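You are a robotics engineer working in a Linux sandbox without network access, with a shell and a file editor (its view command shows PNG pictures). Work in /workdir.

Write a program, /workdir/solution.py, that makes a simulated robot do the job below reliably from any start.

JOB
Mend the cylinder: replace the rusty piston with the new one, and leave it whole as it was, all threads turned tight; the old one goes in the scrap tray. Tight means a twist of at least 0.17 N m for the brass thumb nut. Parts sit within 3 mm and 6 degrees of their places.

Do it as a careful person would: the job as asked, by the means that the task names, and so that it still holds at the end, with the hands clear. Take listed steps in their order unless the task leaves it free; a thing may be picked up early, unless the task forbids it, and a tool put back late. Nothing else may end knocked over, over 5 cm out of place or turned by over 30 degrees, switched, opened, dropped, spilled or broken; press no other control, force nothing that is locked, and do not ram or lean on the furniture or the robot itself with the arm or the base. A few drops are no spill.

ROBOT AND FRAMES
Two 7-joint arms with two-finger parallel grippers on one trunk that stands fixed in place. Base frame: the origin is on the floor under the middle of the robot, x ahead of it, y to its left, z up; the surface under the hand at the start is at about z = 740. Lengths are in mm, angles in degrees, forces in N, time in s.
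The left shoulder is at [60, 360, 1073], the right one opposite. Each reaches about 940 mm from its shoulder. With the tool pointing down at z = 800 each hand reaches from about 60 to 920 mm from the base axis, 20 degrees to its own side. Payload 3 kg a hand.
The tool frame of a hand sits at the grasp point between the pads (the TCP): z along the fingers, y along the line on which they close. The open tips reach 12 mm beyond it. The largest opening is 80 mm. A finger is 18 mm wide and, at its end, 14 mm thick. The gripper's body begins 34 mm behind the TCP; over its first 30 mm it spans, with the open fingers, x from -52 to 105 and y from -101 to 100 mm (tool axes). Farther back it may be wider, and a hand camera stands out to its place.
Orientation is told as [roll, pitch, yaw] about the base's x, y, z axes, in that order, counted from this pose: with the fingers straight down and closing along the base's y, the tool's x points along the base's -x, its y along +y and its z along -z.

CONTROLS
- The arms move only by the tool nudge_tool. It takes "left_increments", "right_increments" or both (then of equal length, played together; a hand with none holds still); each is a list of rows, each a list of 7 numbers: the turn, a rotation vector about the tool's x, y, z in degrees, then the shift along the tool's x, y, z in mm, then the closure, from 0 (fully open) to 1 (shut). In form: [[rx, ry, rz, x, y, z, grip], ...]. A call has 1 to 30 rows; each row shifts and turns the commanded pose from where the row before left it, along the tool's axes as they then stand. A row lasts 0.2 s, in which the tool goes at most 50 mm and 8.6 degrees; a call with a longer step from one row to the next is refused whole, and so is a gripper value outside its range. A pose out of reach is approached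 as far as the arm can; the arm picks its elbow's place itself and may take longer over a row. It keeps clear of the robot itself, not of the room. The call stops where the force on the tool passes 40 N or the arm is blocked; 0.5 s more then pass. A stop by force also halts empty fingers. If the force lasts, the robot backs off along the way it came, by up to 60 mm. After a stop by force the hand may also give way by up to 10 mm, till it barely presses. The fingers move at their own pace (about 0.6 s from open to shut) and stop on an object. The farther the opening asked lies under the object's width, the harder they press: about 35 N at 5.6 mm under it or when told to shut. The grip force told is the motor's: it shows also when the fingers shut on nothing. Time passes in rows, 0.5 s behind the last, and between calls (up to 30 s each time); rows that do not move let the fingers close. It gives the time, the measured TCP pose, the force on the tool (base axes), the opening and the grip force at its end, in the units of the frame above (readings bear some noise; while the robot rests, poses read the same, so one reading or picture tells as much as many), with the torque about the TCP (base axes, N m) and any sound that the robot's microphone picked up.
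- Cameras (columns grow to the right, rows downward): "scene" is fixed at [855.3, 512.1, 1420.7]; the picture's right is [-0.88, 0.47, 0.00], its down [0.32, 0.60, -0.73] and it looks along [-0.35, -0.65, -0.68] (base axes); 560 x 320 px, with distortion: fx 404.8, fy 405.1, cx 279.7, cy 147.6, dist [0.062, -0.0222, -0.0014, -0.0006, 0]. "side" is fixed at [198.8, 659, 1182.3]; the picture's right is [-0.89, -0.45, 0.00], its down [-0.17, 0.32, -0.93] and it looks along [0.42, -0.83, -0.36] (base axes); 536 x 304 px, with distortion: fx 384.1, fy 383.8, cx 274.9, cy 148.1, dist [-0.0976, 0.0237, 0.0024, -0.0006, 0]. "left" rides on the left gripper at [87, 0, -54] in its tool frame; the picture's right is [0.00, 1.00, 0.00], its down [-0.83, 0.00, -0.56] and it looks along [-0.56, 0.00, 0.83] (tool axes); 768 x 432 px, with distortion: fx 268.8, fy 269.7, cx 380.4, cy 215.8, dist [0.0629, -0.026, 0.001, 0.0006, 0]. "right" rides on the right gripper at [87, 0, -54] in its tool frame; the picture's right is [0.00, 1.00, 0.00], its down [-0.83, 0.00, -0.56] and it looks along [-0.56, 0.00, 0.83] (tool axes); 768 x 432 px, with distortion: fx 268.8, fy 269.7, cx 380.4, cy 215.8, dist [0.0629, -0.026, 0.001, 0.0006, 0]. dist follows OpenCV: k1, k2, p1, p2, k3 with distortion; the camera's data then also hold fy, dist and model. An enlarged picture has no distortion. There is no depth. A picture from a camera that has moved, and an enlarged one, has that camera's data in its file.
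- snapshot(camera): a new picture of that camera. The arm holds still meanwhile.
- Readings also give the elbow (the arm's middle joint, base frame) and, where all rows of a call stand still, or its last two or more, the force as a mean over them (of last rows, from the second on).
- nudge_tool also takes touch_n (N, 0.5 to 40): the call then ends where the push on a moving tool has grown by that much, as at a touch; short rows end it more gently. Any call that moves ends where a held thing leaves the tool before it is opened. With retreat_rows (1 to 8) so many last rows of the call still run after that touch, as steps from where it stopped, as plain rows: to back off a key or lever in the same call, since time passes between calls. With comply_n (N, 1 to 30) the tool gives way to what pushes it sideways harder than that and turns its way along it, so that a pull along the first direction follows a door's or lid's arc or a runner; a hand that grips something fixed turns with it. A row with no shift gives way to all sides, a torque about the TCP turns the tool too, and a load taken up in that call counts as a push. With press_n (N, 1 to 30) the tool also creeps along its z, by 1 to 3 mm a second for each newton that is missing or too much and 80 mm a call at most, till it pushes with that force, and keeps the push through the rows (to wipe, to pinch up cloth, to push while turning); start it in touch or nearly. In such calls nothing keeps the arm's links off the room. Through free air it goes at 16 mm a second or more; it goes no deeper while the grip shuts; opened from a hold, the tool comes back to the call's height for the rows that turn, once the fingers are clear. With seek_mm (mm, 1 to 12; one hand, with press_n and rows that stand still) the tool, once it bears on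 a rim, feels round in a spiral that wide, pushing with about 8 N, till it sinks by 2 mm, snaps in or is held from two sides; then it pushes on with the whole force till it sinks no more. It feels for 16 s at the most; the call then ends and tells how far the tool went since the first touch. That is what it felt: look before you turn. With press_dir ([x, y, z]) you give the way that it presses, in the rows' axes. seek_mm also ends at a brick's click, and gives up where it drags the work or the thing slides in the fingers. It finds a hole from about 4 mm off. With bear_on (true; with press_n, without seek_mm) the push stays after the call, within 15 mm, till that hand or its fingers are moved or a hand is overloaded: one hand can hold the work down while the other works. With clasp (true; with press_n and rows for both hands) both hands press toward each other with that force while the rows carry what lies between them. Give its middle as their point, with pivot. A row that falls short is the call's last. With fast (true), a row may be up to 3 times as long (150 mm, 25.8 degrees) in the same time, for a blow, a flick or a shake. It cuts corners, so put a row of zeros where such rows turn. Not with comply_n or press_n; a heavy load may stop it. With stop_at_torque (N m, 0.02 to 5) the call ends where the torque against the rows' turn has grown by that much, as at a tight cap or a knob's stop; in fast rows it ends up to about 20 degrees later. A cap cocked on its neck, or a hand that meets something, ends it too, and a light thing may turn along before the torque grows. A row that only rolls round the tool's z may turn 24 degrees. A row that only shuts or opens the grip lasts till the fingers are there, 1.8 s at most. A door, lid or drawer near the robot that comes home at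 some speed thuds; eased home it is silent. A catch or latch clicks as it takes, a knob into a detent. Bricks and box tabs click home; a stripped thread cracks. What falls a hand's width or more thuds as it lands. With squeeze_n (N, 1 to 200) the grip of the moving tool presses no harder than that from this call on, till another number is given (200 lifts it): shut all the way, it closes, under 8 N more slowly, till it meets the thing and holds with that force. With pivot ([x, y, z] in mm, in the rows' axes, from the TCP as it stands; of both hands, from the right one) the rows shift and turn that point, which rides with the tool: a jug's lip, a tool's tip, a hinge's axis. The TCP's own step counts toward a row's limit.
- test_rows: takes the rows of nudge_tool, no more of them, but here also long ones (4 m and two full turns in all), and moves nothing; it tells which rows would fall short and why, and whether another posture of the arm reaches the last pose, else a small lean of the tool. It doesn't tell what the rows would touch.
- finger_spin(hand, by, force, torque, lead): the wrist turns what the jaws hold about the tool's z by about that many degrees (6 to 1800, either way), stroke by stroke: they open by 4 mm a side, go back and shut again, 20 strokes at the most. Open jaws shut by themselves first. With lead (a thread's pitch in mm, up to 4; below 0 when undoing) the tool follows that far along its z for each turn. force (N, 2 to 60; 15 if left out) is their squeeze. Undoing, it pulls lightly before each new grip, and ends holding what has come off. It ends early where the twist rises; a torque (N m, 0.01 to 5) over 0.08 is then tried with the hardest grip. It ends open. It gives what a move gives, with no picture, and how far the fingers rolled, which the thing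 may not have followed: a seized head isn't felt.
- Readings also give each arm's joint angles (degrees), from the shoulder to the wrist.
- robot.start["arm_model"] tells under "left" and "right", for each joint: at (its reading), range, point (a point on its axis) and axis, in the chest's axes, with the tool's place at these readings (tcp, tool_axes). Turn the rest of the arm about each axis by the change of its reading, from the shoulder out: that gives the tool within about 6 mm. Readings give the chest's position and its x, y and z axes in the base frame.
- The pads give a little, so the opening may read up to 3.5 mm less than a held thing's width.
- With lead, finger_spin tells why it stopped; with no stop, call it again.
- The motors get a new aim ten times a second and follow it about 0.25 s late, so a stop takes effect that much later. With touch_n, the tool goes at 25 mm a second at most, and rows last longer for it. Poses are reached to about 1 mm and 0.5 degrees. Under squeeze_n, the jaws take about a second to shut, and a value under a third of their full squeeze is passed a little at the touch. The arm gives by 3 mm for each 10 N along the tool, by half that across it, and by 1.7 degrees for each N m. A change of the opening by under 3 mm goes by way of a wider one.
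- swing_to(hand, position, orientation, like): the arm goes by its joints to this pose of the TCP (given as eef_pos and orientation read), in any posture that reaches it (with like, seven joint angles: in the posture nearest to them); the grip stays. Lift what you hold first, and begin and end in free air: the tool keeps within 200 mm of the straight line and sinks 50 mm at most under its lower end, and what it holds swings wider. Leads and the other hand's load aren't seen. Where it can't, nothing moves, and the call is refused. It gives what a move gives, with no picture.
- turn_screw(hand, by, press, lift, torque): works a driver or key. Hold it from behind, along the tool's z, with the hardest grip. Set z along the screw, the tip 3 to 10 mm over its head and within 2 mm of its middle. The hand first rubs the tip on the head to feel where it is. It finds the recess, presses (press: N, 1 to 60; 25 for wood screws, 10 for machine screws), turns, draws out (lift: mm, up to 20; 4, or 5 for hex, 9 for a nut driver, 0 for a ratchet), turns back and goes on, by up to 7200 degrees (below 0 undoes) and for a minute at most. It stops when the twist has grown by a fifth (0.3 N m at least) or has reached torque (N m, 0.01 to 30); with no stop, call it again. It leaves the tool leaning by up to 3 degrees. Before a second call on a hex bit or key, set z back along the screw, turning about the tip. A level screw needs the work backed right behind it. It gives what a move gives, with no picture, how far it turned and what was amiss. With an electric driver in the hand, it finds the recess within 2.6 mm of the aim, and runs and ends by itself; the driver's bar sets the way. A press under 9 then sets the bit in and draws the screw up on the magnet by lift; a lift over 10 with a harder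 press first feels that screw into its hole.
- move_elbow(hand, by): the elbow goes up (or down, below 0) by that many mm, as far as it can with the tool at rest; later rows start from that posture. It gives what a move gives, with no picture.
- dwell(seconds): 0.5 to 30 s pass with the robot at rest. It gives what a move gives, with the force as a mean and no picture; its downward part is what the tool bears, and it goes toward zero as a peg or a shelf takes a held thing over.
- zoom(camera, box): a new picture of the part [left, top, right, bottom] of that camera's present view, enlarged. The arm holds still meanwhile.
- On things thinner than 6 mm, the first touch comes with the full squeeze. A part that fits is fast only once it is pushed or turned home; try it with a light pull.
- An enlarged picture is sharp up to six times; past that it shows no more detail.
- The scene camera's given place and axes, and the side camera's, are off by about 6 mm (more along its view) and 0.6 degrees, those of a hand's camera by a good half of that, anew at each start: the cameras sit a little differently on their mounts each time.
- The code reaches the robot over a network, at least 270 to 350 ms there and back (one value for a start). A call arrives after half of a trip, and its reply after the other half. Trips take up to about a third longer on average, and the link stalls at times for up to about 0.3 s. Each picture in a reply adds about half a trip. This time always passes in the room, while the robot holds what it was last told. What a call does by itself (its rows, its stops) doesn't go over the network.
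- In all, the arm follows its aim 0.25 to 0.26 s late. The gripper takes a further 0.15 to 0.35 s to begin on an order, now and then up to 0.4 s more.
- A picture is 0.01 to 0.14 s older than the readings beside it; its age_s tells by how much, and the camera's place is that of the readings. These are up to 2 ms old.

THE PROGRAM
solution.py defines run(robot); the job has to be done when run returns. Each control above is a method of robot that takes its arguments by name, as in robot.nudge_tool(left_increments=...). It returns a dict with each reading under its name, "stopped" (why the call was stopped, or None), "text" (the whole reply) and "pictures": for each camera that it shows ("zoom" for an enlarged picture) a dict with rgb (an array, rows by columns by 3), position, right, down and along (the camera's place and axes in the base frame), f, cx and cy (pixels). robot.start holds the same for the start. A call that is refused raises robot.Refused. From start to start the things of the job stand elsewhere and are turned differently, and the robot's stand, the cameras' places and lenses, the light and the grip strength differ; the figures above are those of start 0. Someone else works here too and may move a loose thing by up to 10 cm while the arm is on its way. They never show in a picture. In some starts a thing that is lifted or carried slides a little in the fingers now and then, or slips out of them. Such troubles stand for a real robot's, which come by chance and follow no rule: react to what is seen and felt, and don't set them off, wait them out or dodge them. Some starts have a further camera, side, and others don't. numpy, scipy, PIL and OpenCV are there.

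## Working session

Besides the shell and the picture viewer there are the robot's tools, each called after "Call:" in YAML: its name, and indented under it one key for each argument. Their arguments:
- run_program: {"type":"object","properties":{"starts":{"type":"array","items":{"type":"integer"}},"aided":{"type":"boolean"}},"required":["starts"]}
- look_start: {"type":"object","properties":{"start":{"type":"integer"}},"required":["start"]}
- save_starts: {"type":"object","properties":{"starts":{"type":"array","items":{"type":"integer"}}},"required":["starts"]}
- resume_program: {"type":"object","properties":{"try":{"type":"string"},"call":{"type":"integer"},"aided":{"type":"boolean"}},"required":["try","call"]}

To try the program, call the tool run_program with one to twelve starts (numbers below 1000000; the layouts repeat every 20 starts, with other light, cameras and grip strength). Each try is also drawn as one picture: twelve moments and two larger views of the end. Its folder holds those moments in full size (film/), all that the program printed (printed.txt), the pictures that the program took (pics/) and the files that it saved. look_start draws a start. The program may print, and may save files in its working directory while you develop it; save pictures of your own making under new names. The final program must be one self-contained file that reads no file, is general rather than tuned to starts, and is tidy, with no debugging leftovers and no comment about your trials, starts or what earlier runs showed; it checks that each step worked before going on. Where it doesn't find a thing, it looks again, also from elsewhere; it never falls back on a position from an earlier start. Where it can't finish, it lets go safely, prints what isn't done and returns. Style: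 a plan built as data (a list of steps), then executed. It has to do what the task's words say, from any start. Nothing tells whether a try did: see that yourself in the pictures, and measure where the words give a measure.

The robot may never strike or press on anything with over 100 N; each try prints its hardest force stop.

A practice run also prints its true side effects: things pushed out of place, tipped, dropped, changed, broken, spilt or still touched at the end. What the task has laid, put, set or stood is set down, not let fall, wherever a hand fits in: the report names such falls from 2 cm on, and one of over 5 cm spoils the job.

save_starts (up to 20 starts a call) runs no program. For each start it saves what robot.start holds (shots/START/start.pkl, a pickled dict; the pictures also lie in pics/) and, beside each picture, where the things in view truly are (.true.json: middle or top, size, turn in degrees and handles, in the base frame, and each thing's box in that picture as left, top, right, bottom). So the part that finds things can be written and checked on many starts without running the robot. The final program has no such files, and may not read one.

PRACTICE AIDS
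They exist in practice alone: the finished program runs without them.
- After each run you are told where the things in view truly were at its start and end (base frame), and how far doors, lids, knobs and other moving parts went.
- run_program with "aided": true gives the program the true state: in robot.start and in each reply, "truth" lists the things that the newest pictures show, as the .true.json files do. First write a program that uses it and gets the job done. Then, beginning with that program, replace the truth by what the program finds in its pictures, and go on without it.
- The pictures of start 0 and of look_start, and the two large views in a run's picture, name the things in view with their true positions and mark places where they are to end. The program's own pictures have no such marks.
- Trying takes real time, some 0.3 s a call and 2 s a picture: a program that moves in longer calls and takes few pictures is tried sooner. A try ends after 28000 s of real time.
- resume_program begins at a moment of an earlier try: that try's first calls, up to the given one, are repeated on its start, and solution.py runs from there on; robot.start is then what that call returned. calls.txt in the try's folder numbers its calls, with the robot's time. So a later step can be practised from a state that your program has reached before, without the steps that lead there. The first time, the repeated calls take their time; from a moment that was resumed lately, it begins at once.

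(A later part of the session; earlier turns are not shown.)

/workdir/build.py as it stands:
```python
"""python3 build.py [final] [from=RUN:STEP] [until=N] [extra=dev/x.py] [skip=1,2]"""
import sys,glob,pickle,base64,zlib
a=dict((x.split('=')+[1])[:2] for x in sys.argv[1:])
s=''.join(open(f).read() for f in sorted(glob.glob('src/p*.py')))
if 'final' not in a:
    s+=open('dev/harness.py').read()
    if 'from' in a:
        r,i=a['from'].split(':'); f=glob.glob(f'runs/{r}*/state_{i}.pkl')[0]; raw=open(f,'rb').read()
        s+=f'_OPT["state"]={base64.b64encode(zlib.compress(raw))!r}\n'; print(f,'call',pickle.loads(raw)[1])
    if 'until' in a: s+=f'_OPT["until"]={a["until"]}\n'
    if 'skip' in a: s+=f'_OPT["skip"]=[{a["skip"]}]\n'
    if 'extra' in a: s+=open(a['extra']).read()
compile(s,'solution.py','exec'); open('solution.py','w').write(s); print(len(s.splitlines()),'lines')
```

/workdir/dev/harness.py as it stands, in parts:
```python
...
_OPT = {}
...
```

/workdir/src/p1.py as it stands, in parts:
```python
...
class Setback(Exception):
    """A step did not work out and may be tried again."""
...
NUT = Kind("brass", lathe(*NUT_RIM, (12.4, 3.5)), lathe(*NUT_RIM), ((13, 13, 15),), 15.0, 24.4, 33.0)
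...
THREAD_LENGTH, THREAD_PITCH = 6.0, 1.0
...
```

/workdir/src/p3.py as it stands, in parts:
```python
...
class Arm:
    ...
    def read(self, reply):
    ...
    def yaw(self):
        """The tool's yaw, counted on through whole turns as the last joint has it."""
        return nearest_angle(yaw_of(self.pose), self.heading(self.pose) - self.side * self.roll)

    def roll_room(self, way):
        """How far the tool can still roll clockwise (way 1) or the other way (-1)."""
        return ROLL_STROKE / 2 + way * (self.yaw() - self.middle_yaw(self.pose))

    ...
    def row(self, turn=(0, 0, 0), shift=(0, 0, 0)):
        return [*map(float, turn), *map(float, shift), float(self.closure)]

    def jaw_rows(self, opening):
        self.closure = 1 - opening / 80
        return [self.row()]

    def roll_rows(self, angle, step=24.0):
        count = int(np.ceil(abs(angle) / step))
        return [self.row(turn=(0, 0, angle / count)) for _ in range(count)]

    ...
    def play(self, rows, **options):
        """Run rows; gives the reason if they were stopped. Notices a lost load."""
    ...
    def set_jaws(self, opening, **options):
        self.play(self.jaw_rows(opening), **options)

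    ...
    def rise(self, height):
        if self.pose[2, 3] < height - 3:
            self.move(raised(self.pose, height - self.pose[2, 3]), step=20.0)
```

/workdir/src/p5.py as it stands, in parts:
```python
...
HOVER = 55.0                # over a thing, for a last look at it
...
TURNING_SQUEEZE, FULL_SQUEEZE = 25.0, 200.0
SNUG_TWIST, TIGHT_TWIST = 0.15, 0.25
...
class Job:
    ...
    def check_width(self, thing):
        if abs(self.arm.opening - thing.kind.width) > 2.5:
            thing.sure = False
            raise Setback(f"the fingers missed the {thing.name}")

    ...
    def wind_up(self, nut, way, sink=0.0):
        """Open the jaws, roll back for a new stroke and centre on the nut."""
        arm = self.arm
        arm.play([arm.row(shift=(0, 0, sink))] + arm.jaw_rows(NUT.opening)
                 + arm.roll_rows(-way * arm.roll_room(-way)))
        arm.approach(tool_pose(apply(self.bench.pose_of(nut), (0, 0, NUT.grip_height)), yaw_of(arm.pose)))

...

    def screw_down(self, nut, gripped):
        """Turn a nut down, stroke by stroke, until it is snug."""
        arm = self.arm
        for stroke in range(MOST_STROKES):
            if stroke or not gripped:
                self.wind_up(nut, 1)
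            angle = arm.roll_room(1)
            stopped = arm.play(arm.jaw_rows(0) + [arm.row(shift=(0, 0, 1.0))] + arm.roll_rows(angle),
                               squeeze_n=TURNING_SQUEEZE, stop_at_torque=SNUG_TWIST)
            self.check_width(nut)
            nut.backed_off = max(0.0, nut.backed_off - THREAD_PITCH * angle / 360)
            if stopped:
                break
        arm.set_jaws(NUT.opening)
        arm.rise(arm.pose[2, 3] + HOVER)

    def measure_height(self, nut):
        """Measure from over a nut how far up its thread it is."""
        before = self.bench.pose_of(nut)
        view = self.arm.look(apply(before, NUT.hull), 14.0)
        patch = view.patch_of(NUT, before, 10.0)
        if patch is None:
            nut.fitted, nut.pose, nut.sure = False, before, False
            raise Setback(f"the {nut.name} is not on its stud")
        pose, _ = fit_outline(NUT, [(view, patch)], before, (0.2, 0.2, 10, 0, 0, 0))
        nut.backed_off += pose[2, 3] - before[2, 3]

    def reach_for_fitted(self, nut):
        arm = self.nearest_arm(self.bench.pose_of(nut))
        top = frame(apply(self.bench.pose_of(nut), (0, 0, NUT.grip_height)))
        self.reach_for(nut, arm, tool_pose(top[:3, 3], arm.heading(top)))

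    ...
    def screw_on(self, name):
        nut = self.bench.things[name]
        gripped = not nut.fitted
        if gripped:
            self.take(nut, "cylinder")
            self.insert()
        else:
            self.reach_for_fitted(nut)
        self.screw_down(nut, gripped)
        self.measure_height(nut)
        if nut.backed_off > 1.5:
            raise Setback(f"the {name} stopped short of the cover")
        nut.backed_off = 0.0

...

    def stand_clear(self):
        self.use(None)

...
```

```bash
cd /workdir; sed -n '/STEP 3/,/STEP 4/p' runs/010_start21/printed.txt | cut -c1-330 | tail -75
```

```text
  #85 zoom {'camera': 'right', 'box': [295, 236, 457, 397]}
     TRUTH cylinder cover (664.0, 9.0, 841.0) 0 -64.0
     TRUTH brass thumb nut (646.0, 49.0, 865.0) 0 79.0
     TRUTH rusty piston (664.0, 9.0, 833.0) 0 -65.0
     fit_outline: brass n1 [645.73  48.85 858.03] yaw -136.07 tilt 0.1 miss 0.05 d [ 0.14 -0.01 -0.27]
     see_grip: [ 0.1   0.1  15.27] vs grip [-0.  0. 15.] turn [-0.   0.2 -0. ]
  #86 t267.6 r n4 {'touch_n': 9.0} p[646.3, 48.8, 884.0] o[-0.1, -0.2, -136.0] F[0.9, 0.6, -0.9] Tz0.02 op24.3 j7 -166.9
  #87 t274.7 r n30  p[598.5, 189.1, 851.7] o[0.2, -0.1, 25.5] F[-0.4, 0.5, 0.2] Tz-0.05 op18.2 j7 27.2
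  #88 t275.8 r n1  p[597.9, 189.8, 851.1] o[0.2, -0.1, 25.4] F[-0.4, 0.3, -0.9] Tz0.01 op6.3 j7 27.3 STOP stopped in row 1 (right hand): the held thing left the tool
Setback while trying to take off the second nut: the second nut slipped out of the fingers.
  #89 t276.9 r n1  p[598.4, 189.0, 851.2] o[0.3, -0.2, 25.4] F[0.09, 0.15, -0.12] Tz0.0 op15.1 j7 27.3
  #90 t278.4 r n3  p[597.7, 189.4, 908.6] o[0.3, -0.2, 25.4] F[-0.4, -0.2, 0.3] Tz0.0 op15.1 j7 26.9
  #91 t280.8 r n8  p[557.5, -55.3, 1012.0] o[0.0, 0.1, 31.7] F[-1.2, 0.8, -0.2] Tz0.01 op15.1 j7 2.8
  #92 snapshot {'camera': 'right'}
     TRUTH brass thumb nut (598.0, 189.0, 759.0) 0 -108.0
     fit_plate: 80.0 [664.42   9.31 752.  ] yaw 115.48 tilt 0.0 d [-0.16 -0.31] 0.05
  #93 t286.3 r n16  p[350.2, -478.6, 1100.8] o[-0.3, 0.1, -0.1] F[0.0, 0.5, 0.0] Tz-0.03 op15.1 j7 -17.0
  #94 t289.4 l n11  p[569.2, 233.8, 913.1] o[-0.2, 0.2, -57.7] F[-0.7, 0.1, -0.2] Tz-0.01 op79.7 j7 -45.0
  #95 zoom {'camera': 'left', 'box': [306, 136, 453, 294]}
  #96 t292.1 l n6  p[546.6, 204.4, 915.3] o[0.1, -0.1, -17.4] F[0.3, 0.1, 0.2] Tz0.0 op79.7 j7 -0.7
  #97 zoom {'camera': 'left', 'box': [307, 137, 446, 289]}
  #98 t294.7 l n5  p[547.7, 167.6, 915.1] o[0.3, -0.1, 22.0] F[0.2, 0.3, -0.4] Tz0.0 op79.7 j7 42.3
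  #99 zoom {'camera': 'left', 'box': [309, 137, 450, 290]}
     fit_outline: brass n3 [597.85 188.86 752.42] yaw -0.00 tilt 0.0 miss 0.10 d [-0.01  0.04 -0.53]
     best_grip: second nut -> mat: left [597.85 188.86 767.  ] yaw -37.65 tilt 180.0
  #100 t297.2 l n1  p[547.7, 167.8, 915.1] o[0.2, -0.1, 22.1] F[-0.18, 0.08, 0.25] Tz-0.01 op32.7 j7 42.3
  #101 t300.5 l n12  p[598.5, 188.2, 822.1] o[0.0, -0.1, -37.6] F[-0.3, 0.2, 0.3] Tz-0.02 op32.7 j7 -22.1
  #102 zoom {'camera': 'left', 'box': [315, 162, 439, 288]}
     fit_outline: brass n1 [598.4  188.54 752.  ] yaw -0.00 tilt 0.0 miss 0.09 d [ 0.56 -0.32  0.  ]
  #103 t304.4 l n12 {'touch_n': 6.0} p[597.7, 188.8, 766.3] o[0.0, -0.1, -37.5] F[-0.3, 0.3, 0.2] Tz0.01 op32.7 j7 -22.5
  #104 t305.9 l n1 {'squeeze_n': 200.0} p[597.7, 188.8, 766.4] o[0.1, -0.1, -37.5] F[-0.15, 0.44, 0.14] Tz0.0 op23.8 j7 -22.5
  #105 zoom {'camera': 'left', 'box': [286, 237, 462, 412]}
     fit_outline: brass n1 [598.14 188.48 751.84] yaw -37.56 tilt 0.1 miss 0.07 d [-0.17  0.03 -0.01]
     see_grip: [-0.54 -0.08 14.41] vs grip [-0.69  0.   14.4 ] turn [ 0.    0.24 -0.  ]
  #106 t307.7 l n2 {'touch_n': 9.0} p[597.6, 188.9, 772.1] o[0.1, -0.1, -37.5] F[0.1, 0.4, -0.1] Tz-0.02 op23.8 j7 -22.4
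  #107 t309.9 l n14  p[598.3, 188.9, 911.2] o[0.1, -0.4, -37.5] F[0.1, -0.2, 0.0] Tz-0.01 op0.0 j7 -20.9 STOP stopped in row 7 (left hand): the held thing left the tool
Setback while trying to take off the second nut: the second nut slipped out of the fingers.
  #108 t311.5 l n1  p[598.4, 188.8, 911.2] o[0.1, -0.4, -37.5] F[-0.06, 0.11, 0.15] Tz0.03 op10.0 j7 -20.9
  #109 t313.4 l n5  p[556.6, 71.4, 1009.9] o[0.3, 0.2, -30.1] F[0.0, 0.2, -0.6] Tz0.01 op10.0 j7 0.5
  #110 snapshot {'camera': 'left'}
     TRUTH brass thumb nut (600.0, 194.0, 759.0) 0 -113.0
     fit_plate: 80.0 [664.43   9.42 752.  ] yaw 115.41 tilt 0.0 d [-0.14 -0.2 ] -0.02
  #111 t316.2 l n6  p[570.7, 238.6, 914.2] o[-0.1, -0.5, -57.2] F[0.2, -0.5, 0.5] Tz0.03 op10.0 j7 -45.2
  #112 zoom {'camera': 'left', 'box': [306, 132, 454, 291]}
  #113 t318.9 l n6  p[549.5, 209.7, 914.3] o[0.3, 0.0, -17.1] F[-0.3, -0.5, 0.1] Tz-0.01 op10.0 j7 -0.5
  #114 zoom {'camera': 'left', 'box': [306, 137, 446, 289]}
  #115 t321.6 l n6  p[550.9, 174.3, 915.2] o[0.1, 0.1, 23.0] F[0.1, 1.5, 0.6] Tz0.01 op10.0 j7 42.5
  #116 zoom {'camera': 'left', 'box': [307, 136, 449, 290]}
     fit_outline: brass n3 [599.94 193.93 752.26] yaw -0.00 tilt 0.0 miss 0.07 d [-0.05  0.04 -0.41]
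     best_grip: second nut -> mat: left [599.94 193.93 767.  ] yaw -37.10 tilt 180.0
  #117 t323.9 l n1  p[551.1, 174.1, 915.6] o[0.0, 0.2, 22.8] F[-0.17, 0.17, 0.26] Tz0.01 op32.9 j7 42.2
  #118 t327.2 l n12  p[600.0, 193.1, 822.8] o[-0.1, 0.1, -36.8] F[0.5, -0.5, 1.0] Tz-0.02 op32.9 j7 -21.3
  #119 zoom {'camera': 'left', 'box': [316, 163, 440, 288]}
     fit_outline: brass n1 [600.18 193.76 752.  ] yaw -0.00 tilt 0.0 miss 0.09 d [ 0.24 -0.17  0.  ]
  #120 t331.1 l n12 {'touch_n': 6.0} p[599.4, 193.5, 766.9] o[-0.2, 0.1, -36.8] F[0.1, -0.1, -0.3] Tz0.02 op32.9 j7 -21.5
  #121 t332.6 l n1 {'squeeze_n': 200.0} p[599.3, 193.6, 767.1] o[-0.1, -0.4, -36.8] F[-0.21, -0.29, 0.56] Tz0.0 op23.5 j7 -21.7
  #122 zoom {'camera': 'left', 'box': [286, 235, 462, 409]}
     TRUTH brass thumb nut (599.0, 193.0, 760.0) 0 -113.0
     fit_outline: brass n1 [599.6  192.98 752.  ] yaw -36.83 tilt 0.2 miss 0.10 d [-0.25 -0.14 -0.2 ]
     see_grip: [-0.38 -0.26 15.3 ] vs grip [-0.5  0.  15.1] turn [-0.    0.21 -0.  ]
  #123 t334.5 l n2 {'touch_n': 9.0} p[599.2, 193.7, 772.4] o[-0.1, -0.4, -36.8] F[0.0, -0.8, -0.1] Tz-0.02 op23.5 j7 -21.6
  #124 t338.1 l n13  p[680.3, 189.1, 822.9] o[0.0, -0.1, -55.2] F[0.3, 0.2, -1.5] Tz0.02 op23.5 j7 -39.5
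     carry: [680. 190. 752.] yaw -55.35 tilt 0.0
  #125 zoom {'camera': 'left', 'box': [286, 235, 461, 408]}
     TRUTH brass thumb nut (680.0, 189.0, 815.0) 1 -132.0
     fit_outline: brass n1 [680.43 188.7  807.53] yaw -55.77 tilt 0.7 miss 0.07 d [ 0.03  0.09 -0.02]
     see_grip: [-0.32 -0.19 15.32] vs grip [-0.5  0.  15.1] turn [-0.   0.4 -0. ]
  #126 t342.1 l n13 {'touch_n': 4.0} p[679.2, 191.2, 772.0] o[-0.2, 0.3, -55.7] F[1.2, 0.2, 0.2] Tz0.0 op23.5 j7 -40.9
  #127 t344.1 l n9 {'touch_n': 3.0} p[679.5, 191.2, 767.4] o[-0.2, 0.3, -55.7] F[0.4, -0.7, 0.2] Tz0.01 op23.5 j7 -40.9 STOP stopped in row 6 (left hand): TOUCH
  #128 t345.9 l n1  p[679.3, 190.7, 767.5] o[0.2, 0.6, -55.7] F[0.02, -0.12, 0.13] Tz0.03 op32.7 j7 -40.3
  #129 t347.4 l n3  p[679.4, 192.5, 821.6] o[0.2, 0.6, -55.7] F[0.1, 0.3, 0.3] Tz-0.02 op32.7 j7 -40.3
  #130 zoom {'camera': 'left', 'box': [313, 169, 436, 293]}
     TRUTH brass thumb nut (680.0, 191.0, 759.0) 0 -132.0
     fit_outline: brass n1 [679.73 191.07 752.  ] yaw -55.70 tilt 0.0 miss 0.08 d [0.03 0.25 0.  ]
STEP 4 at call 130: take off the cover
```

```bash
cd /workdir; sed -n '/STEP 7/,/#207/p' runs/010_start23/printed.txt | cut -c1-330; sed -n '/STEP 7/,/STEP 8/p' runs/010_start22/printed.txt | cut -c1-430 | tail -22
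```

```text
STEP 7 at call 155: fit the cover
  #156 t392.4 r n5  p[397.0, -23.4, 1011.0] o[0.0, -0.2, 44.8] F[0.5, -0.1, -0.3] Tz0.0 op33.6 j7 -9.8
  #157 snapshot {'camera': 'right'}
     TRUTH new piston (487.0, 65.0, 833.0) 0 -136.0
     fit_plate: 80.0 [488.84  64.94 752.  ] yaw 90.76 tilt 0.0 d [0.77 0.2 ] 0.29
     fit_outline: red n1 [ 543.72 -252.6   752.  ] yaw 1.19 tilt 0.0 miss 1.45 d [-23.35  16.53   0.  ]
     fit_outline: red n1 [ 564.2  -272.18  752.  ] yaw 90.82 tilt 0.0 miss 1.03 d [-2.87 -3.06  0.  ]
     fit_outline: red n1 [ 564.2  -272.18  752.  ] yaw 90.83 tilt 0.0 miss 1.03 d [-2.87 -3.06  0.  ]
     best_grip: cover -> cylinder: right [ 560.46 -110.42  773.  ] yaw 66.82 tilt 180.0
  #158 t395.0 r n1  p[396.7, -23.0, 1010.9] o[-0.1, 0.0, 44.8] F[-0.12, 0.14, 0.08] Tz-0.01 op67.5 j7 -9.5
  #159 t398.0 r n11  p[562.7, -109.9, 827.9] o[0.1, 0.2, 66.6] F[0.6, 0.4, -0.2] Tz0.01 op67.5 j7 -19.0
  #160 zoom {'camera': 'right', 'box': [282, 66, 500, 349]}
     fit_outline: brass n1 [ 560.61 -110.73  752.  ] yaw 66.82 tilt 0.0 miss 0.08 d [ 0.15 -0.3   0.  ]
     fit_plate: 58.0 [ 560.75 -110.25  752.  ] yaw 66.82 tilt 0.0 d [0.15 0.48] -0.00
  #161 t401.9 r n12 {'touch_n': 6.0} p[558.8, -110.8, 772.3] o[-0.1, -0.2, 67.1] F[-0.7, -0.3, 0.3] Tz0.02 op67.5 j7 -15.3
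  #162 t402.9 r n1 {'touch_n': 6.0} p[560.5, -111.1, 772.1] o[-0.1, -0.2, 67.0] F[1.0, 0.1, 0.1] Tz0.0 op67.5 j7 -15.4
  #163 t405.1 r n1 {'squeeze_n': 200.0} p[560.8, -110.8, 772.3] o[0.1, 0.1, 67.0] F[-0.1, -0.3, -0.03] Tz-0.01 op49.6 j7 -15.6
  #164 zoom {'camera': 'right', 'box': [302, 257, 477, 419]}
     TRUTH cylinder cover (561.0, -111.0, 765.0) 0 -113.0
     fit_outline: brass n1 [ 560.64 -110.95  752.8 ] yaw 67.04 tilt 0.1 miss 0.04 d [ 0.17 -0.1   0.52]
     see_grip: [-0.   -0.2  19.78] vs grip [-0.03  0.   20.3 ] turn [-0.    0.04  0.  ]
  #165 t407.6 r n2 {'touch_n': 9.0} p[561.0, -110.7, 777.7] o[0.1, 0.1, 67.0] F[-0.2, -0.2, -2.5] Tz0.02 op49.6 j7 -16.0
  #166 t411.6 r n12  p[489.3, 64.2, 918.0] o[-0.1, 0.0, 90.2] F[0.0, -0.6, -1.6] Tz0.02 op49.6 j7 -27.1
     carry: [488.07  64.73 828.  ] yaw 90.46 tilt 0.0
  #167 zoom {'camera': 'right', 'box': [270, 18, 502, 260]}
     TRUTH cylinder cover (489.0, 64.0, 907.0) 0 -90.0
     fit_plate: 80.0 [487.84  65.13 752.  ] yaw 90.66 tilt 0.0 d [-0.23  0.39] 0.19
  #168 zoom {'camera': 'right', 'box': [301, 258, 477, 420]}
     fit_outline: brass n1 [489.45  63.76 894.65] yaw 90.18 tilt 0.1 miss 0.04 d [ 0.04 -0.2  -3.71]
     see_grip: [ 0.2  -0.23 23.49] vs grip [-0.03  0.   20.3 ] turn [-0.    0.15  0.  ]
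SLIDE [-0.2  -0.03 -3.71] [ 0.    0.11 -0.  ]
  #169 t414.2 r n3 {'touch_n': 6.0} p[487.5, 65.1, 908.9] o[-0.1, 0.0, 90.6] F[-0.4, 0.2, -2.8] Tz0.01 op49.6 j7 -26.7
  #170 t421.1 r n30 {'touch_n': 5.0} p[488.3, 64.9, 863.8] o[-0.1, 0.0, 90.7] F[0.8, -0.4, -2.1] Tz0.01 op49.6 j7 -23.5
  #171 t423.8 r n11 {'touch_n': 5.0} p[488.1, 65.7, 853.9] o[-0.1, 0.0, 90.7] F[-0.6, -1.1, -1.9] Tz0.01 op49.6 j7 -22.9 STOP stopped in row 9 (right hand): TOUCH
  #172 t425.2 r n1  p[488.1, 65.7, 854.0] o[-0.1, 0.0, 90.7] F[-0.18, -0.36, -0.47] Tz-0.01 op67.6 j7 -22.9
  #173 t426.6 r n3  p[487.7, 65.6, 911.0] o[-0.1, -0.1, 90.6] F[0.5, 0.1, 0.1] Tz-0.02 op67.6 j7 -26.4
STEP 8 at call 173: screw on the first nut
  #174 t428.6 r n6  p[400.3, -23.6, 1009.1] o[0.4, -0.1, 44.6] F[1.0, 0.2, 0.0] Tz0.0 op67.6 j7 -9.7
  #175 snapshot {'camera': 'right'}
     fit_plate: 80.0 [488.43  64.59 752.  ] yaw 90.71 tilt 0.0 d [ 0.37 -0.15] 0.24
     fit_outline: red n1 [ 543.23 -252.28  752.  ] yaw 1.52 tilt 0.0 miss 1.56 d [-23.24  14.68   0.  ]
     fit_outline: red n1 [ 563.8  -271.79  752.  ] yaw 91.10 tilt 0.0 miss 1.15 d [-2.67 -4.84  0.  ]
     fit_outline: red n1 [ 563.8  -271.79  752.  ] yaw 91.11 tilt 0.0 miss 1.15 d [-2.67 -4.83  0.  ]
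     best_grip: first nut -> cylinder: right [ 440.17 -110.82  767.  ] yaw 33.26 tilt 180.0
  #176 t431.0 r n1  p[399.8, -23.1, 1009.5] o[0.3, 0.0, 44.8] F[0.17, -0.11, -0.03] Tz0.0 op32.5 j7 -9.6
  #177 t433.4 r n8  p[439.6, -110.4, 822.1] o[-0.1, 0.1, 33.4] F[-0.8, 0.0, 1.1] Tz-0.01 op32.5 j7 21.6
  #178 zoom {'camera': 'right', 'box': [324, 165, 445, 287]}
     fit_outline: brass n1 [ 440.4  -110.33  752.  ] yaw 33.40 tilt 0.0 miss 0.08 d [0.23 0.49 0.  ]
  #179 t437.0 r n11 {'touch_n': 6.0} p[440.6, -110.5, 767.7] o[0.0, 0.1, 33.3] F[-0.4, 0.1, 0.3] Tz-0.03 op32.5 j7 30.2
  #180 t438.4 r n1 {'squeeze_n': 200.0} p[440.6, -110.6, 767.6] o[0.0, 0.1, 32.8] F[0.07, -0.16, 0.06] Tz0.0 op24.1 j7 30.7
  #181 zoom {'camera': 'right', 'box': [304, 230, 474, 399]}
     fit_outline: brass n1 [ 440.87 -110.58  751.89] yaw 32.81 tilt 0.1 miss 0.05 d [ 0.08 -0.17 -0.13]
     see_grip: [ 0.02 -0.19 15.73] vs grip [-0.01  0.   15.6 ] turn [ 0.   0.1 -0. ]
  #182 t440.3 r n2 {'touch_n': 9.0} p[440.7, -111.1, 773.8] o[0.0, 0.1, 32.8] F[-0.5, -0.1, -0.8] Tz0.02 op24.1 j7 29.7
  #183 t442.8 r n30  p[444.8, -98.8, 913.0] o[0.1, -0.1, 51.5] F[-0.1, -0.1, -0.6] Tz0.0 op0.1 j7 -15.6 STOP stopped in row 9 (right hand): the held thing left the tool
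Setback while trying to screw on the first nut: the first nut slipped out of the fingers.
  #184 t444.6 r n1  p[444.3, -99.1, 913.6] o[0.1, -0.1, 51.6] F[-0.19, -0.1, 0.17] Tz-0.03 op10.1 j7 -15.8
  #185 t446.2 r n4  p[398.8, -22.7, 1010.0] o[-0.1, -0.2, 44.8] F[0.5, 0.1, 0.4] Tz-0.02 op10.1 j7 -10.2
  #186 snapshot {'camera': 'right'}
     TRUTH brass thumb nut (454.0, -179.0, 759.0) 0 82.0
     fit_plate: 80.0 [488.4  64.8 752. ] yaw 90.71 tilt 0.0 d [0.33 0.07] 0.24
     fit_outline: red n1 [ 543.37 -251.98  752.  ] yaw 1.41 tilt 0.0 miss 1.59 d [-23.92  15.65   0.  ]
     fit_outline: red n1 [ 563.91 -271.51  752.  ] yaw 91.10 tilt 0.0 miss 1.02 d [-3.37 -3.87  0.  ]
     fit_outline: red n1 [ 563.91 -271.51  752.  ] yaw 91.11 tilt 0.0 miss 1.03 d [-3.37 -3.87  0.  ]
  #187 t449.6 r n8  p[403.1, -165.4, 915.5] o[0.2, 0.3, -15.8] F[-1.3, 0.3, 0.2] Tz0.0 op10.1 j7 27.5
  #188 zoom {'camera': 'right', 'box': [314, 141, 449, 289]}
  #189 t452.1 r n6  p[404.8, -201.9, 915.3] o[-0.2, 0.1, 25.1] F[0.6, 0.1, -0.1] Tz-0.02 op10.1 j7 -15.4
  #190 zoom {'camera': 'right', 'box': [313, 139, 454, 291]}
  #191 t454.5 r n5  p[430.6, -230.5, 915.3] o[0.0, 0.2, 64.3] F[-0.2, -0.2, -0.7] Tz-0.01 op10.1 j7 -54.1
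  #192 zoom {'camera': 'right', 'box': [312, 140, 453, 293]}
     fit_outline: brass n3 [ 453.92 -179.71  753.47] yaw -0.00 tilt 0.0 miss 0.08 d [ 0.    0.07 -0.73]
     best_grip: first nut -> cylinder: right [ 453.92 -179.71  767.  ] yaw 4.61 tilt 180.0
  #193 t456.6 r n1  p[431.0, -230.5, 915.5] o[0.0, 0.2, 64.1] F[0.06, -0.15, -0.03] Tz0.0 op32.9 j7 -53.9
  #194 t459.9 r n12  p[453.6, -178.9, 821.1] o[0.0, -0.2, 4.7] F[-0.9, 0.5, 0.2] Tz0.01 op32.9 j7 40.6
  #195 zoom {'camera': 'right', 'box': [323, 165, 445, 288]}
     fit_outline: brass n1 [ 455.26 -179.27  752.  ] yaw -0.00 tilt 0.0 miss 0.09 d [1.34 0.44 0.  ]
  #196 t463.5 r n11 {'touch_n': 6.0} p[454.5, -178.8, 767.1] o[0.0, -0.1, 4.6] F[-1.3, 0.8, -0.3] Tz0.01 op32.9 j7 50.9
  #197 t464.9 r n1 {'squeeze_n': 200.0} p[454.5, -178.9, 767.2] o[0.0, -0.1, 4.6] F[0.16, -0.35, 0.28] Tz-0.01 op23.5 j7 50.9
  #198 zoom {'camera': 'right', 'box': [304, 232, 474, 401]}
     fit_outline: brass n1 [ 455.4  -179.05  752.02] yaw 4.61 tilt 0.0 miss 0.04 d [-0.01 -0.18 -0.25]
     see_grip: [-0.67 -0.17 15.45] vs grip [-0.7  0.  15.2] turn [ 0.    0.13 -0.  ]
  #199 t466.9 r n2 {'touch_n': 9.0} p[454.5, -179.0, 772.9] o[0.0, -0.1, 4.6] F[-0.4, 0.3, -0.3] Tz0.04 op23.5 j7 49.8
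  #200 t473.7 r n30  p[482.9, -13.0, 913.4] o[-0.3, -0.5, -168.8] F[-0.2, -0.1, 0.1] Tz0.0 op23.5 j7 -127.8
  #201 t475.5 r n5  p[489.7, 21.4, 914.4] o[-0.2, -0.1, -129.7] F[0.8, 0.1, -0.2] Tz0.0 op23.5 j7 -159.5
     carry: [488.42  20.73 848.  ] yaw -129.41 tilt 0.0
  #202 zoom {'camera': 'right', 'box': [170, 0, 499, 256]}
     TRUTH brass thumb nut (490.0, 22.0, 906.0) 0 -53.0
     fit_plate: 80.0 [487.58  63.59 752.  ] yaw 90.77 tilt 0.0 d [-0.49 -1.15] 0.31
  #203 zoom {'camera': 'right', 'box': [303, 232, 473, 400]}
     TRUTH brass thumb nut (490.0, 21.0, 906.0) 0 -53.0
     fit_outline: brass n1 [489.38  20.43 898.87] yaw -129.82 tilt 0.2 miss 0.08 d [0.05 0.05 0.07]
     see_grip: [-0.6  -0.17 15.38] vs grip [-0.7  0.  15.2] turn [0.  0.3 0. ]
  #204 t479.2 r n8 {'touch_n': 6.0} p[487.5, 21.3, 877.3] o[0.1, -0.2, -128.8] F[-0.7, 0.0, -0.7] Tz0.02 op23.5 j7 -157.9
  #205 t480.2 r n1 {'touch_n': 6.0} p[487.9, 20.3, 877.5] o[0.2, 0.3, -129.4] F[-1.2, -0.2, -0.6] Tz0.06 op23.5 j7 -157.2
  #206 t482.7 r n9 {'touch_n': 5.0} p[487.9, 20.1, 869.3] o[0.1, 0.2, -129.3] F[-0.3, -0.5, 0.7] Tz0.03 op23.5 j7 -156.9 STOP stopped in row 8 (right hand): TOUCH
  #207 t486.5 r n15 {'squeeze_n': 25.0, 'stop_at_torque': 0.15} p[488.2, 20.2, 868.4] o[0.1, -0.1, -57.4] F[-0.4, -0.1, -0.1] Tz0.01 op23.6 j7 104.2
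  #171 t449.3 l n1 {'squeeze_n': 200.0} p[580.1, 269.9, 773.3] o[0.1, 0.0, -9.6] F[-0.22, -0.39, 0.22] Tz0.0 op49.9 j7 5.9
  #172 zoom {'camera': 'left', 'box': [301, 257, 470, 412]}
     TRUTH cylinder cover (580.0, 270.0, 765.0) 0 170.0
     fit_outline: brass n1 [580.11 270.05 752.  ] yaw -9.62 tilt 0.2 miss 0.10 d [0.   0.21 0.03]
     see_grip: [ 0.02  0.2  21.27] vs grip [-0.01  0.   21.3 ] turn [ 0.   -0.23 -0.  ]
  #173 t451.5 l n2 {'touch_n': 9.0} p[579.7, 269.6, 779.9] o[0.1, 0.0, -9.6] F[0.2, 0.4, -1.6] Tz0.0 op49.9 j7 5.7
  #174 t455.2 l n14  p[650.3, 0.9, 919.7] o[0.0, 0.0, 57.2] F[-0.4, -0.8, -1.5] Tz0.0 op49.9 j7 90.4
     carry: [649.83  -0.38 828.  ] yaw 57.24 tilt 0.0
  #175 zoom {'camera': 'left', 'box': [269, 17, 499, 256]}
     TRUTH cylinder cover (650.0, 1.0, 912.0) 0 -123.0
     fit_plate: 80.0 [649.39  -0.38 752.  ] yaw 57.48 tilt 0.0 d [-0.44 -0.01] 0.23
  #176 zoom {'camera': 'left', 'box': [302, 257, 470, 412]}
     fit_outline: brass n1 [649.08   1.13 898.67] yaw 57.07 tilt 0.1 miss 0.08 d [-0.1  -0.03  0.03]
     see_grip: [ 0.11  0.27 21.24] vs grip [-0.01  0.   21.3 ] turn [-0.   -0.23 -0.  ]
  #177 t458.1 l n3 {'touch_n': 6.0} p[650.3, 0.6, 903.7] o[0.0, 0.0, 57.1] F[0.4, 0.0, -2.4] Tz0.0 op49.9 j7 90.3
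  #178 t459.2 l n1 {'touch_n': 6.0} p[649.4, -0.8, 905.4] o[0.0, 0.0, 57.1] F[0.2, -0.1, -2.9] Tz0.01 op49.9 j7 90.4
  #179 t465.5 l n30 {'touch_n': 5.0} p[650.1, -1.0, 867.1] o[0.0, 0.0, 57.1] F[0.8, 1.0, -2.3] Tz0.01 op49.9 j7 90.5 STOP stopped in row 27 (left hand): TOUCH
  #180 t482.0 l n3 {'press_n': 8.0, 'seek_mm': 4.0, 'press_dir': [np.float64(-0.0), np.float64(-0.0), np.float64(1.0)]} p[649.7, -0.0, 849.3] o[-0.1, -0.3, 56.5] F[0.42, -0.18, 3.9] Tz0.1 op49.9 j7 89.9 STOP stopped in row 3 (left hand): it sank and bears again, or is held from two sides
     TEXT time: 482.0 | left_eef_pos: [649.7, -0.0, 849.3] | left_orientation: [-0.1, -0.3, 56.5] | left_ft_force: [1.7, -0.7, 0.4] | left_mean force: [0.42, -0.18, 3.9] | left_wrist_torque: [-0.01, 0.05, 0.1] | left_opening: 49.9 | left_grip_force: 34.0 | left_joint angles: [28.7, 40.4, 3.2, 93.2, -3.3, 46.5, 89.9] | left_elbow: [292.9, 229.3, 1258.6] | right_eef_pos: [347.5, -480.8, 1099.5] | right_orientation: [-0.2, -0.1, 
  #181 t483.2 l n1  p[649.8, -0.1, 849.3] o[-0.1, -0.3, 56.5] F[0.02, -0.06, -0.17] Tz-0.01 op68.0 j7 89.9
  #182 t485.1 l n4  p[648.8, 1.5, 909.5] o[-0.1, -0.3, 56.5] F[-0.6, 0.2, 0.3] Tz-0.04 op68.0 j7 89.5
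STEP 8 at call 182: screw on the first nut
```

```bash
cd /workdir
python3 - <<'E'
import re
p='src/p5.py'; s=open(p).read()
old=s[s.index("    def screw_down("):s.index("    def measure_height(")]
new='''    def screw_down(self, nut, travel, gripped=False):
        """Turn a nut down, stroke by stroke, by this many mm or until it is snug; gives whether it is snug."""
        arm, left = self.arm, 360 * travel / THREAD_PITCH
        while left > 5:
            if not gripped:
                self.wind_up(nut, 1)
            angle, gripped = min(left, arm.roll_room(1)), False
            before = arm.yaw()
            stopped = arm.play(arm.jaw_rows(0) + [arm.row(shift=(0, 0, angle / 360))] + arm.roll_rows(angle, self.pace),
                               squeeze_n=TURNING_SQUEEZE, stop_at_torque=SNUG_TWIST)
            self.check_width(nut)
            angle = before - arm.yaw()
            print("     TURNED", angle)
            left -= angle
            nut.backed_off -= THREAD_PITCH * angle / 360
            if stopped:
                return True
        return False

    def let_go_of(self, nut):
        self.arm.set_jaws(NUT.opening)
        self.arm.rise(self.arm.pose[2, 3] + HOVER)

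'''
s=s.replace(old,new)
old=s[s.index("        self.screw_down(nut, gripped)\n"):s.index("    def stand_clear(")]
new='''        self.pace = 24.0
        self.screw_down(nut, nut.backed_off - 0.4, gripped)
        self.let_go_of(nut)
        expected = nut.backed_off
        self.measure_height(nut)
        if nut.backed_off > 1.8:
            raise Setback(f"the {name} stopped short of the cover")
        nut.backed_off = expected

    def tighten(self, name):
        nut = self.bench.things[name]
        self.reach_for_fitted(nut)
        arm = self.arm
        self.pace = 6.0
        if not self.screw_down(nut, 2.0):
            raise Setback(f"the {name} is not tight yet")
        if arm.roll_room(1) < 40:
            self.wind_up(nut, 1)
        arm.set_jaws(0, squeeze_n=FULL_SQUEEZE)
        self.check_width(nut)
        before = arm.yaw()
        stopped = arm.play(arm.roll_rows(40, 1.5), stop_at_torque=TIGHT_TWIST)
        print("     TURNED", before - arm.yaw())
        self.let_go_of(nut)
        self.measure_height(nut)
        nut.backed_off = 0.0
        if not stopped:
            raise Setback(f"the {name} is not tight yet")

'''
s=s.replace(old,new)
open(p,'w').write(s)
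E
cat > dev/e6.py <<'E'


def _after(job):
    for way in (1, -1):
        for nut in job.bench.nuts:
            print("PROBE", nut.name, way)
            job.reach_for_fitted(nut)
            arm = job.arm
            arm.set_jaws(0, squeeze_n=FULL_SQUEEZE)
            y0, out = arm.yaw(), []
            for i in range(10):
                arm.play(arm.roll_rows(1.5 * way, 1.5) + [arm.row()])
                out.append(f"{y0 - arm.yaw():.1f}:{arm.twist:.2f}")
            print("CURVE", nut.name, way, *out)
            job.let_go_of(nut)
            job.measure_height(nut)


_OPT["after"] = _after
E
sed -i 's/            if not carry_out(job, step, robot.Refused):\n                job.give_up()/X/' dev/harness.py
python3 build.py extra=dev/e6.py
```

```text
1433 lines
```

Call:
run_program:
  starts: [24,25,26,27,28,29,30,31,32,33,34,36]
  aided: true

```text
start 24: the program ran to its end; ended at 833 s after 365 calls; force stops 0; side effects: none; picture: runs/011_start24/film.png
truly, at the start (base frame, mm): demonstration cylinder middle [495.0, -128.0, 805.0], turned -100.0 degrees; new piston middle [625.0, -88.0, 799.0], turned -173.0 degrees; cylinder cover middle [495.0, -128.0, 841.0], turned -100.0 degrees; brass thumb nut middle [503.0, -85.0, 855.0], turned -100.0 degrees; brass thumb nut middle [487.0, -171.0, 855.0], turned -100.0 degrees; rusty piston middle [495.0, -128.0, 833.0], turned -100.0 degrees; scrap tray top [547.0, -334.0, 756.0], turned 90.0 degrees; cylinder leaflet middle [824.0, -83.0, 873.0], turned -75.0 degrees; scrap tray middle [547.0, -334.0, 767.0], turned -90.0 degrees; cylinder service board middle [486.0, -84.0, 746.0], turned -90.0 degrees
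truly, at the end (base frame, mm): demonstration cylinder middle [495.0, -128.0, 805.0], turned -101.0 degrees; new piston middle [495.0, -128.0, 833.0], turned -151.0 degrees; cylinder cover middle [495.0, -127.0, 841.0], turned -101.0 degrees; brass thumb nut middle [503.0, -84.0, 856.0], turned 30.0 degrees; brass thumb nut middle [487.0, -171.0, 855.0], turned -42.0 degrees; rusty piston middle [542.0, -336.0, 803.0], turned -125.0 degrees; scrap tray top [547.0, -334.0, 756.0], turned 90.0 degrees; cylinder service board middle [486.0, -84.0, 746.0], turned -90.0 degrees; scrap tray middle [547.0, -334.0, 767.0], turned -90.0 degrees; cylinder leaflet middle [824.0, -83.0, 873.0], turned -75.0 degrees; yellow light sensor middle [444.0, 668.0, 749.0], turned -15.0 degrees
487.0, -171.0, 855.0) 0 -42.0
     fit_outline: brass n1 [ 487.1  -170.34  847.85] yaw 79.57 tilt 0.0 miss 0.13 d [-0.05  0.03  0.04]
PROBE second nut -1
  #347 t808.3 r n3  p[503.0, -85.7, 918.4] o[0.1, 0.1, 32.1] F[0.6, -0.3, 0.1] Tz0.0 op32.6 j7 -19.1
  #348 zoom {'camera': 'right', 'box': [177, 0, 494, 257]}
     fit_plate: 80.0 [ 494.39 -127.54  752.  ] yaw 79.57 tilt 0.0 d [-0.72 -0.44] 0.00
  #349 t812.1 r n12 {'touch_n': 6.0} p[503.8, -81.9, 862.4] o[0.1, 0.1, 32.1] F[-0.3, 0.9, -0.4] Tz-0.01 op32.6 j7 -25.3
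  #350 t813.9 r n1 {'touch_n': 6.0} p[503.1, -82.5, 863.5] o[-0.2, -0.4, 31.7] F[-0.9, 0.0, 0.5] Tz-0.02 op32.6 j7 -24.8
  #351 t814.9 r n1 {'touch_n': 6.0} p[501.9, -83.6, 863.5] o[0.2, 0.3, 31.7] F[0.3, 0.6, -0.3] Tz-0.01 op32.6 j7 -24.9
  #352 t816.3 r n1 {'squeeze_n': 200.0} p[502.6, -84.6, 863.6] o[0.2, 0.2, 32.2] F[1.07, -1.28, -0.01] Tz0.02 op23.9 j7 -25.4
  #353 t817.6 r n2  p[502.5, -84.7, 863.6] o[0.1, 0.3, 33.4] F[-0.5, -4.4, 0.7] Tz0.03 op23.9 j7 -26.4
  #354 t818.8 r n2  p[502.7, -84.5, 863.6] o[0.1, 0.4, 34.8] F[-1.2, -2.0, 0.5] Tz-0.01 op23.8 j7 -27.6
  #355 t820.0 r n2  p[502.9, -84.4, 863.6] o[0.1, 0.4, 36.2] F[-1.7, -2.8, -0.1] Tz-0.1 op23.8 j7 -28.8
  #356 t821.3 r n2  p[503.0, -84.4, 863.6] o[0.1, 0.0, 37.5] F[0.5, -2.3, 1.9] Tz-0.17 op23.8 j7 -30.2
  #357 t822.5 r n2  p[503.1, -84.2, 863.6] o[0.1, 0.0, 39.2] F[-2.1, -1.8, 3.6] Tz-0.08 op23.8 j7 -31.9
  #358 t823.7 r n2  p[503.1, -84.2, 863.6] o[0.0, -0.1, 40.7] F[2.0, -0.3, 0.0] Tz-0.21 op23.8 j7 -33.2
  #359 t825.0 r n2  p[503.1, -84.2, 863.5] o[0.0, -0.1, 42.1] F[-0.5, -0.3, 0.4] Tz-0.11 op23.8 j7 -34.4
  #360 t826.3 r n2  p[503.1, -84.2, 863.5] o[0.0, -0.1, 43.5] F[-1.6, -0.7, 0.8] Tz-0.07 op23.8 j7 -35.7
  #361 t827.5 r n2  p[503.1, -84.2, 863.5] o[0.0, 0.2, 45.0] F[1.0, -1.7, 2.9] Tz-0.26 op23.8 j7 -36.8
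  #362 t828.8 r n2  p[503.1, -84.2, 863.5] o[-0.1, 0.1, 46.5] F[-0.2, -2.9, 3.6] Tz-0.06 op23.8 j7 -38.1
CURVE second nut -1 -1.2:-0.03 -2.6:0.01 -4.0:0.10 -5.3:0.17 -7.0:0.08 -8.5:0.21 -9.9:0.11 -11.3:0.07 -12.8:0.26 -14.3:0.06
  #363 t830.5 r n1  p[503.1, -84.1, 863.5] o[-0.1, 0.2, 46.7] F[0.14, -0.23, 0.03] Tz-0.01 op32.7 j7 -38.3
  #364 t831.9 r n3  p[504.0, -86.8, 917.9] o[-0.1, 0.1, 46.7] F[0.5, 0.6, 0.6] Tz0.02 op32.7 j7 -32.3
  #365 zoom {'camera': 'right', 'box': [338, 181, 440, 285]}
     TRUTH brass thumb nut (503.0, -84.0, 856.0) 0 30.0
     fit_outline: brass n1 [503.06 -83.83 847.97] yaw 79.57 tilt 0.0 miss 0.11 d [-0.02 -0.01 -0.08]
FINISHED at call 365

start 25: the program ran to its end; ended at 303 s after 111 calls; force stops 0; side effects: none; picture: runs/011_start25/film.png
truly, at the start (base frame, mm): demonstration cylinder middle [545.0, 12.0, 805.0], turned -59.0 degrees; new piston middle [702.0, -30.0, 799.0], turned 45.0 degrees; cylinder cover middle [545.0, 12.0, 841.0], turned -59.0 degrees; brass thumb nut middle [522.0, 50.0, 855.0], turned -59.0 degrees; brass thumb nut middle [567.0, -26.0, 855.0], turned -59.0 degrees; rusty piston middle [545.0, 12.0, 833.0], turned -59.0 degrees; scrap tray top [622.0, -273.0, 756.0], turned 91.0 degrees; scrap tray middle [622.0, -273.0, 767.0], turned -89.0 degrees; cylinder service board middle [556.0, -24.0, 746.0], turned -89.0 degrees
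truly, at the end (base frame, mm): demonstration cylinder middle [545.0, 13.0, 805.0], turned -59.0 degrees; new piston middle [702.0, -30.0, 799.0], turned 45.0 degrees; cylinder cover middle [545.0, 12.0, 841.0], turned -59.0 degrees; brass thumb nut middle [522.0, 50.0, 861.0], turned 82.0 degrees; brass thumb nut middle [460.0, 171.0, 759.0], turned -21.0 degrees; rusty piston middle [545.0, 13.0, 833.0], turned -59.0 degrees; scrap tray top [622.0, -273.0, 756.0], turned 91.0 degrees; yellow light sensor middle [494.0, 669.0, 749.0], turned -15.0 degrees
-0.13] Tz-0.02 op10.2 j7 70.3
  #95 t282.0 l n10  p[443.1, 85.7, 1008.8] o[0.0, -0.2, -35.8] F[-0.7, -0.6, -0.3] Tz0.03 op10.2 j7 2.1
  #96 snapshot {'camera': 'left'}
     TRUTH brass thumb nut (522.0, 50.0, 861.0) 0 82.0
     fit_plate: 80.0 [544.86  12.7  752.  ] yaw 120.93 tilt 0.0 d [0.32 0.25] 0.22
  #97 t284.5 l n5  p[586.1, 55.0, 915.2] o[-0.3, 0.1, -73.3] F[-0.5, 0.5, 0.6] Tz-0.03 op10.2 j7 -49.5
  #98 zoom {'camera': 'left', 'box': [308, 142, 445, 293]}
  #99 t287.1 l n6  p[554.3, 33.4, 916.0] o[0.2, -0.2, -33.2] F[0.9, -0.2, 0.5] Tz0.01 op10.2 j7 -6.8
  #100 zoom {'camera': 'left', 'box': [302, 138, 448, 295]}
  #101 t289.6 l n6  p[546.7, -1.8, 914.8] o[0.2, -0.1, 6.6] F[-0.4, 0.2, 0.3] Tz0.02 op10.2 j7 33.3
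  #102 zoom {'camera': 'left', 'box': [313, 146, 441, 290]}
     fit_outline: brass n2 [544.59  12.76 838.23] yaw -0.00 tilt 0.0 miss 0.35 d [ 0.62 -0.13 -3.13]
     best_grip: None
Setback while trying to take off the second nut: no hand can bring the second nut to the mat.
  #103 t292.4 l n6  p[445.1, 86.2, 1009.3] o[-0.1, -0.3, -36.2] F[0.9, 0.8, -0.2] Tz0.02 op10.2 j7 3.5
  #104 snapshot {'camera': 'left'}
     fit_plate: 80.0 [544.93  12.32 752.  ] yaw 120.91 tilt 0.0 d [ 0.39 -0.13] 0.19
     best_grip: None
Setback while trying to take off the second nut: no hand can bring the second nut to the mat.
  #105 t294.1 l n1  p[444.1, 84.6, 1010.3] o[-0.1, 0.4, -35.4] F[0.2, -0.7, -0.2] Tz-0.01 op10.2 j7 4.2
  #106 snapshot {'camera': 'left'}
     fit_plate: 80.0 [545.03  12.67 752.  ] yaw 120.89 tilt 0.0 d [0.49 0.22] 0.17
     best_grip: None
Setback while trying to take off the second nut: no hand can bring the second nut to the mat.
  #107 t295.8 l n1  p[444.7, 85.4, 1010.4] o[-0.1, -0.1, -35.4] F[-0.2, -0.1, -0.5] Tz-0.01 op10.2 j7 4.2
  #108 snapshot {'camera': 'left'}
     fit_plate: 80.0 [544.89  12.4  752.  ] yaw 120.88 tilt 0.0 d [ 0.34 -0.05] 0.17
     best_grip: None
Setback while trying to take off the second nut: no hand can bring the second nut to the mat.
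  #109 t297.6 l n1  p[444.2, 84.7, 1009.3] o[-0.1, -0.1, -35.9] F[0.1, -0.3, -0.9] Tz-0.02 op10.2 j7 3.8
  #110 snapshot {'camera': 'left'}
     fit_plate: 80.0 [545.09  12.58 752.  ] yaw 120.94 tilt 0.0 d [0.55 0.12] 0.23
     best_grip: None
Setback while trying to take off the second nut: no hand can bring the second nut to the mat.
  #111 t302.6 l n14  p[349.0, 479.4, 1101.2] o[0.4, -0.1, 0.1] F[-0.4, -0.2, 0.5] Tz0.02 op10.2 j7 7.2
Not done from take off the second nut

start 26: the program ran to its end; ended at 635 s after 258 calls; force stops 0; side effects: none; picture: runs/011_start26/film.png
truly, at the start (base frame, mm): demonstration cylinder middle [541.0, 241.0, 805.0], turned -99.0 degrees; new piston middle [598.0, 386.0, 799.0], turned -10.0 degrees; cylinder cover middle [541.0, 241.0, 841.0], turned -99.0 degrees; brass thumb nut middle [548.0, 284.0, 855.0], turned -99.0 degrees; brass thumb nut middle [534.0, 197.0, 855.0], turned -99.0 degrees; rusty piston middle [541.0, 241.0, 833.0], turned -99.0 degrees; scrap tray top [565.0, -82.0, 756.0], turned 92.0 degrees; cylinder service board middle [495.0, 165.0, 746.0], turned -88.0 degrees; scrap tray middle [565.0, -82.0, 767.0], turned -88.0 degrees; cylinder leaflet middle [813.0, 34.0, 873.0], turned -91.0 degrees
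truly, at the end (base frame, mm): demonstration cylinder middle [541.0, 240.0, 805.0], turned -99.0 degrees; new piston middle [541.0, 240.0, 833.0], turned 54.0 degrees; cylinder cover middle [542.0, 241.0, 841.0], turned -100.0 degrees; brass thumb nut middle [440.0, 70.0, 759.0], turned -81.0 degrees; brass thumb nut middle [534.0, 197.0, 856.0], turned 62.0 degrees; rusty piston middle [563.0, -84.0, 803.0], turned -127.0 degrees; scrap tray top [565.0, -82.0, 756.0], turned 92.0 degrees
as last seen.
  #244 t602.0 l n14  p[548.8, 285.1, 913.6] o[0.1, -0.2, 90.2] F[-0.7, 0.2, -0.8] Tz-0.01 op23.9 j7 112.7
     carry: [548.71 283.41 848.  ] yaw 90.15 tilt 0.0
  #245 zoom {'camera': 'left', 'box': [269, 0, 563, 236]}
     TRUTH brass thumb nut (549.0, 284.0, 906.0) 1 47.0
     fit_plate: 80.0 None
     fit_plate: 80.0 None
  #246 t607.0 l n14  p[418.9, 271.1, 1010.6] o[-0.1, 0.0, -13.9] F[0.1, 0.2, 0.4] Tz0.0 op23.9 j7 -19.6
  #247 snapshot {'camera': 'left'}
     TRUTH brass thumb nut (419.0, 271.0, 1003.0) 1 -57.0
     fit_plate: 80.0 [539.63 240.01 752.  ] yaw 80.49 tilt 0.0 d [-2.03  0.04] -0.30
Setback while trying to screw on the second nut: the cylinder is not where it was last seen.
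  #248 t612.0 l n14  p[549.8, 284.0, 912.0] o[0.4, 0.0, 89.9] F[0.2, 0.0, -0.3] Tz0.0 op23.9 j7 112.9
     carry: [548.71 283.41 848.  ] yaw 90.15 tilt 0.0
  #249 zoom {'camera': 'left', 'box': [268, 0, 562, 238]}
     TRUTH brass thumb nut (550.0, 283.0, 905.0) 1 46.0
     fit_plate: 80.0 None
     fit_plate: 80.0 None
  #250 t617.2 l n14  p[419.7, 270.2, 1008.9] o[0.1, -0.5, -13.7] F[-0.1, 0.4, -0.6] Tz0.01 op23.9 j7 -19.1
  #251 snapshot {'camera': 'left'}
     TRUTH brass thumb nut (419.0, 270.0, 1002.0) 1 -57.0
     fit_plate: 80.0 [540.05 240.29 752.  ] yaw 80.58 tilt 0.0 d [-1.61  0.31] -0.21
Setback while trying to screw on the second nut: the cylinder is not where it was last seen.
  #252 t621.0 l n11  p[438.8, 71.0, 823.0] o[-0.1, 0.2, -37.4] F[-0.7, 1.1, -1.2] Tz-0.04 op23.9 j7 26.5
     carry: [440.  70. 752.] yaw -37.31 tilt 0.0
  #253 zoom {'camera': 'left', 'box': [285, 233, 472, 417]}
     TRUTH brass thumb nut (438.0, 72.0, 816.0) 1 -81.0
     fit_outline: brass n1 [438.65  71.36 808.51] yaw -37.36 tilt 0.4 miss 0.06 d [0.04 0.02 0.18]
     see_grip: [ 0.53  0.03 14.55] vs grip [ 0.48  0.   14.8 ] turn [-0.    0.16 -0.  ]
  #254 t625.0 l n13 {'touch_n': 4.0} p[439.5, 69.5, 771.9] o[-0.1, 0.3, -37.3] F[-0.5, 1.4, -0.3] Tz0.01 op23.9 j7 33.4
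  #255 t626.9 l n9 {'touch_n': 3.0} p[439.2, 68.4, 766.8] o[0.3, -0.1, -37.3] F[0.4, -0.3, 0.7] Tz-0.02 op23.9 j7 34.8 STOP stopped in row 5 (left hand): TOUCH
  #256 t628.6 l n1  p[439.9, 69.5, 767.0] o[0.3, -0.1, -37.3] F[0.04, 0.03, 0.07] Tz-0.01 op32.7 j7 34.6
  #257 t630.0 l n3  p[441.1, 69.6, 821.4] o[0.3, -0.1, -37.4] F[0.2, -0.6, 0.2] Tz0.0 op32.7 j7 26.7
  #258 t634.8 l n20  p[346.7, 480.5, 1098.0] o[-0.3, 0.3, 0.3] F[0.3, 0.5, -0.5] Tz0.03 op32.7 j7 -33.4
Not done from screw on the second nut

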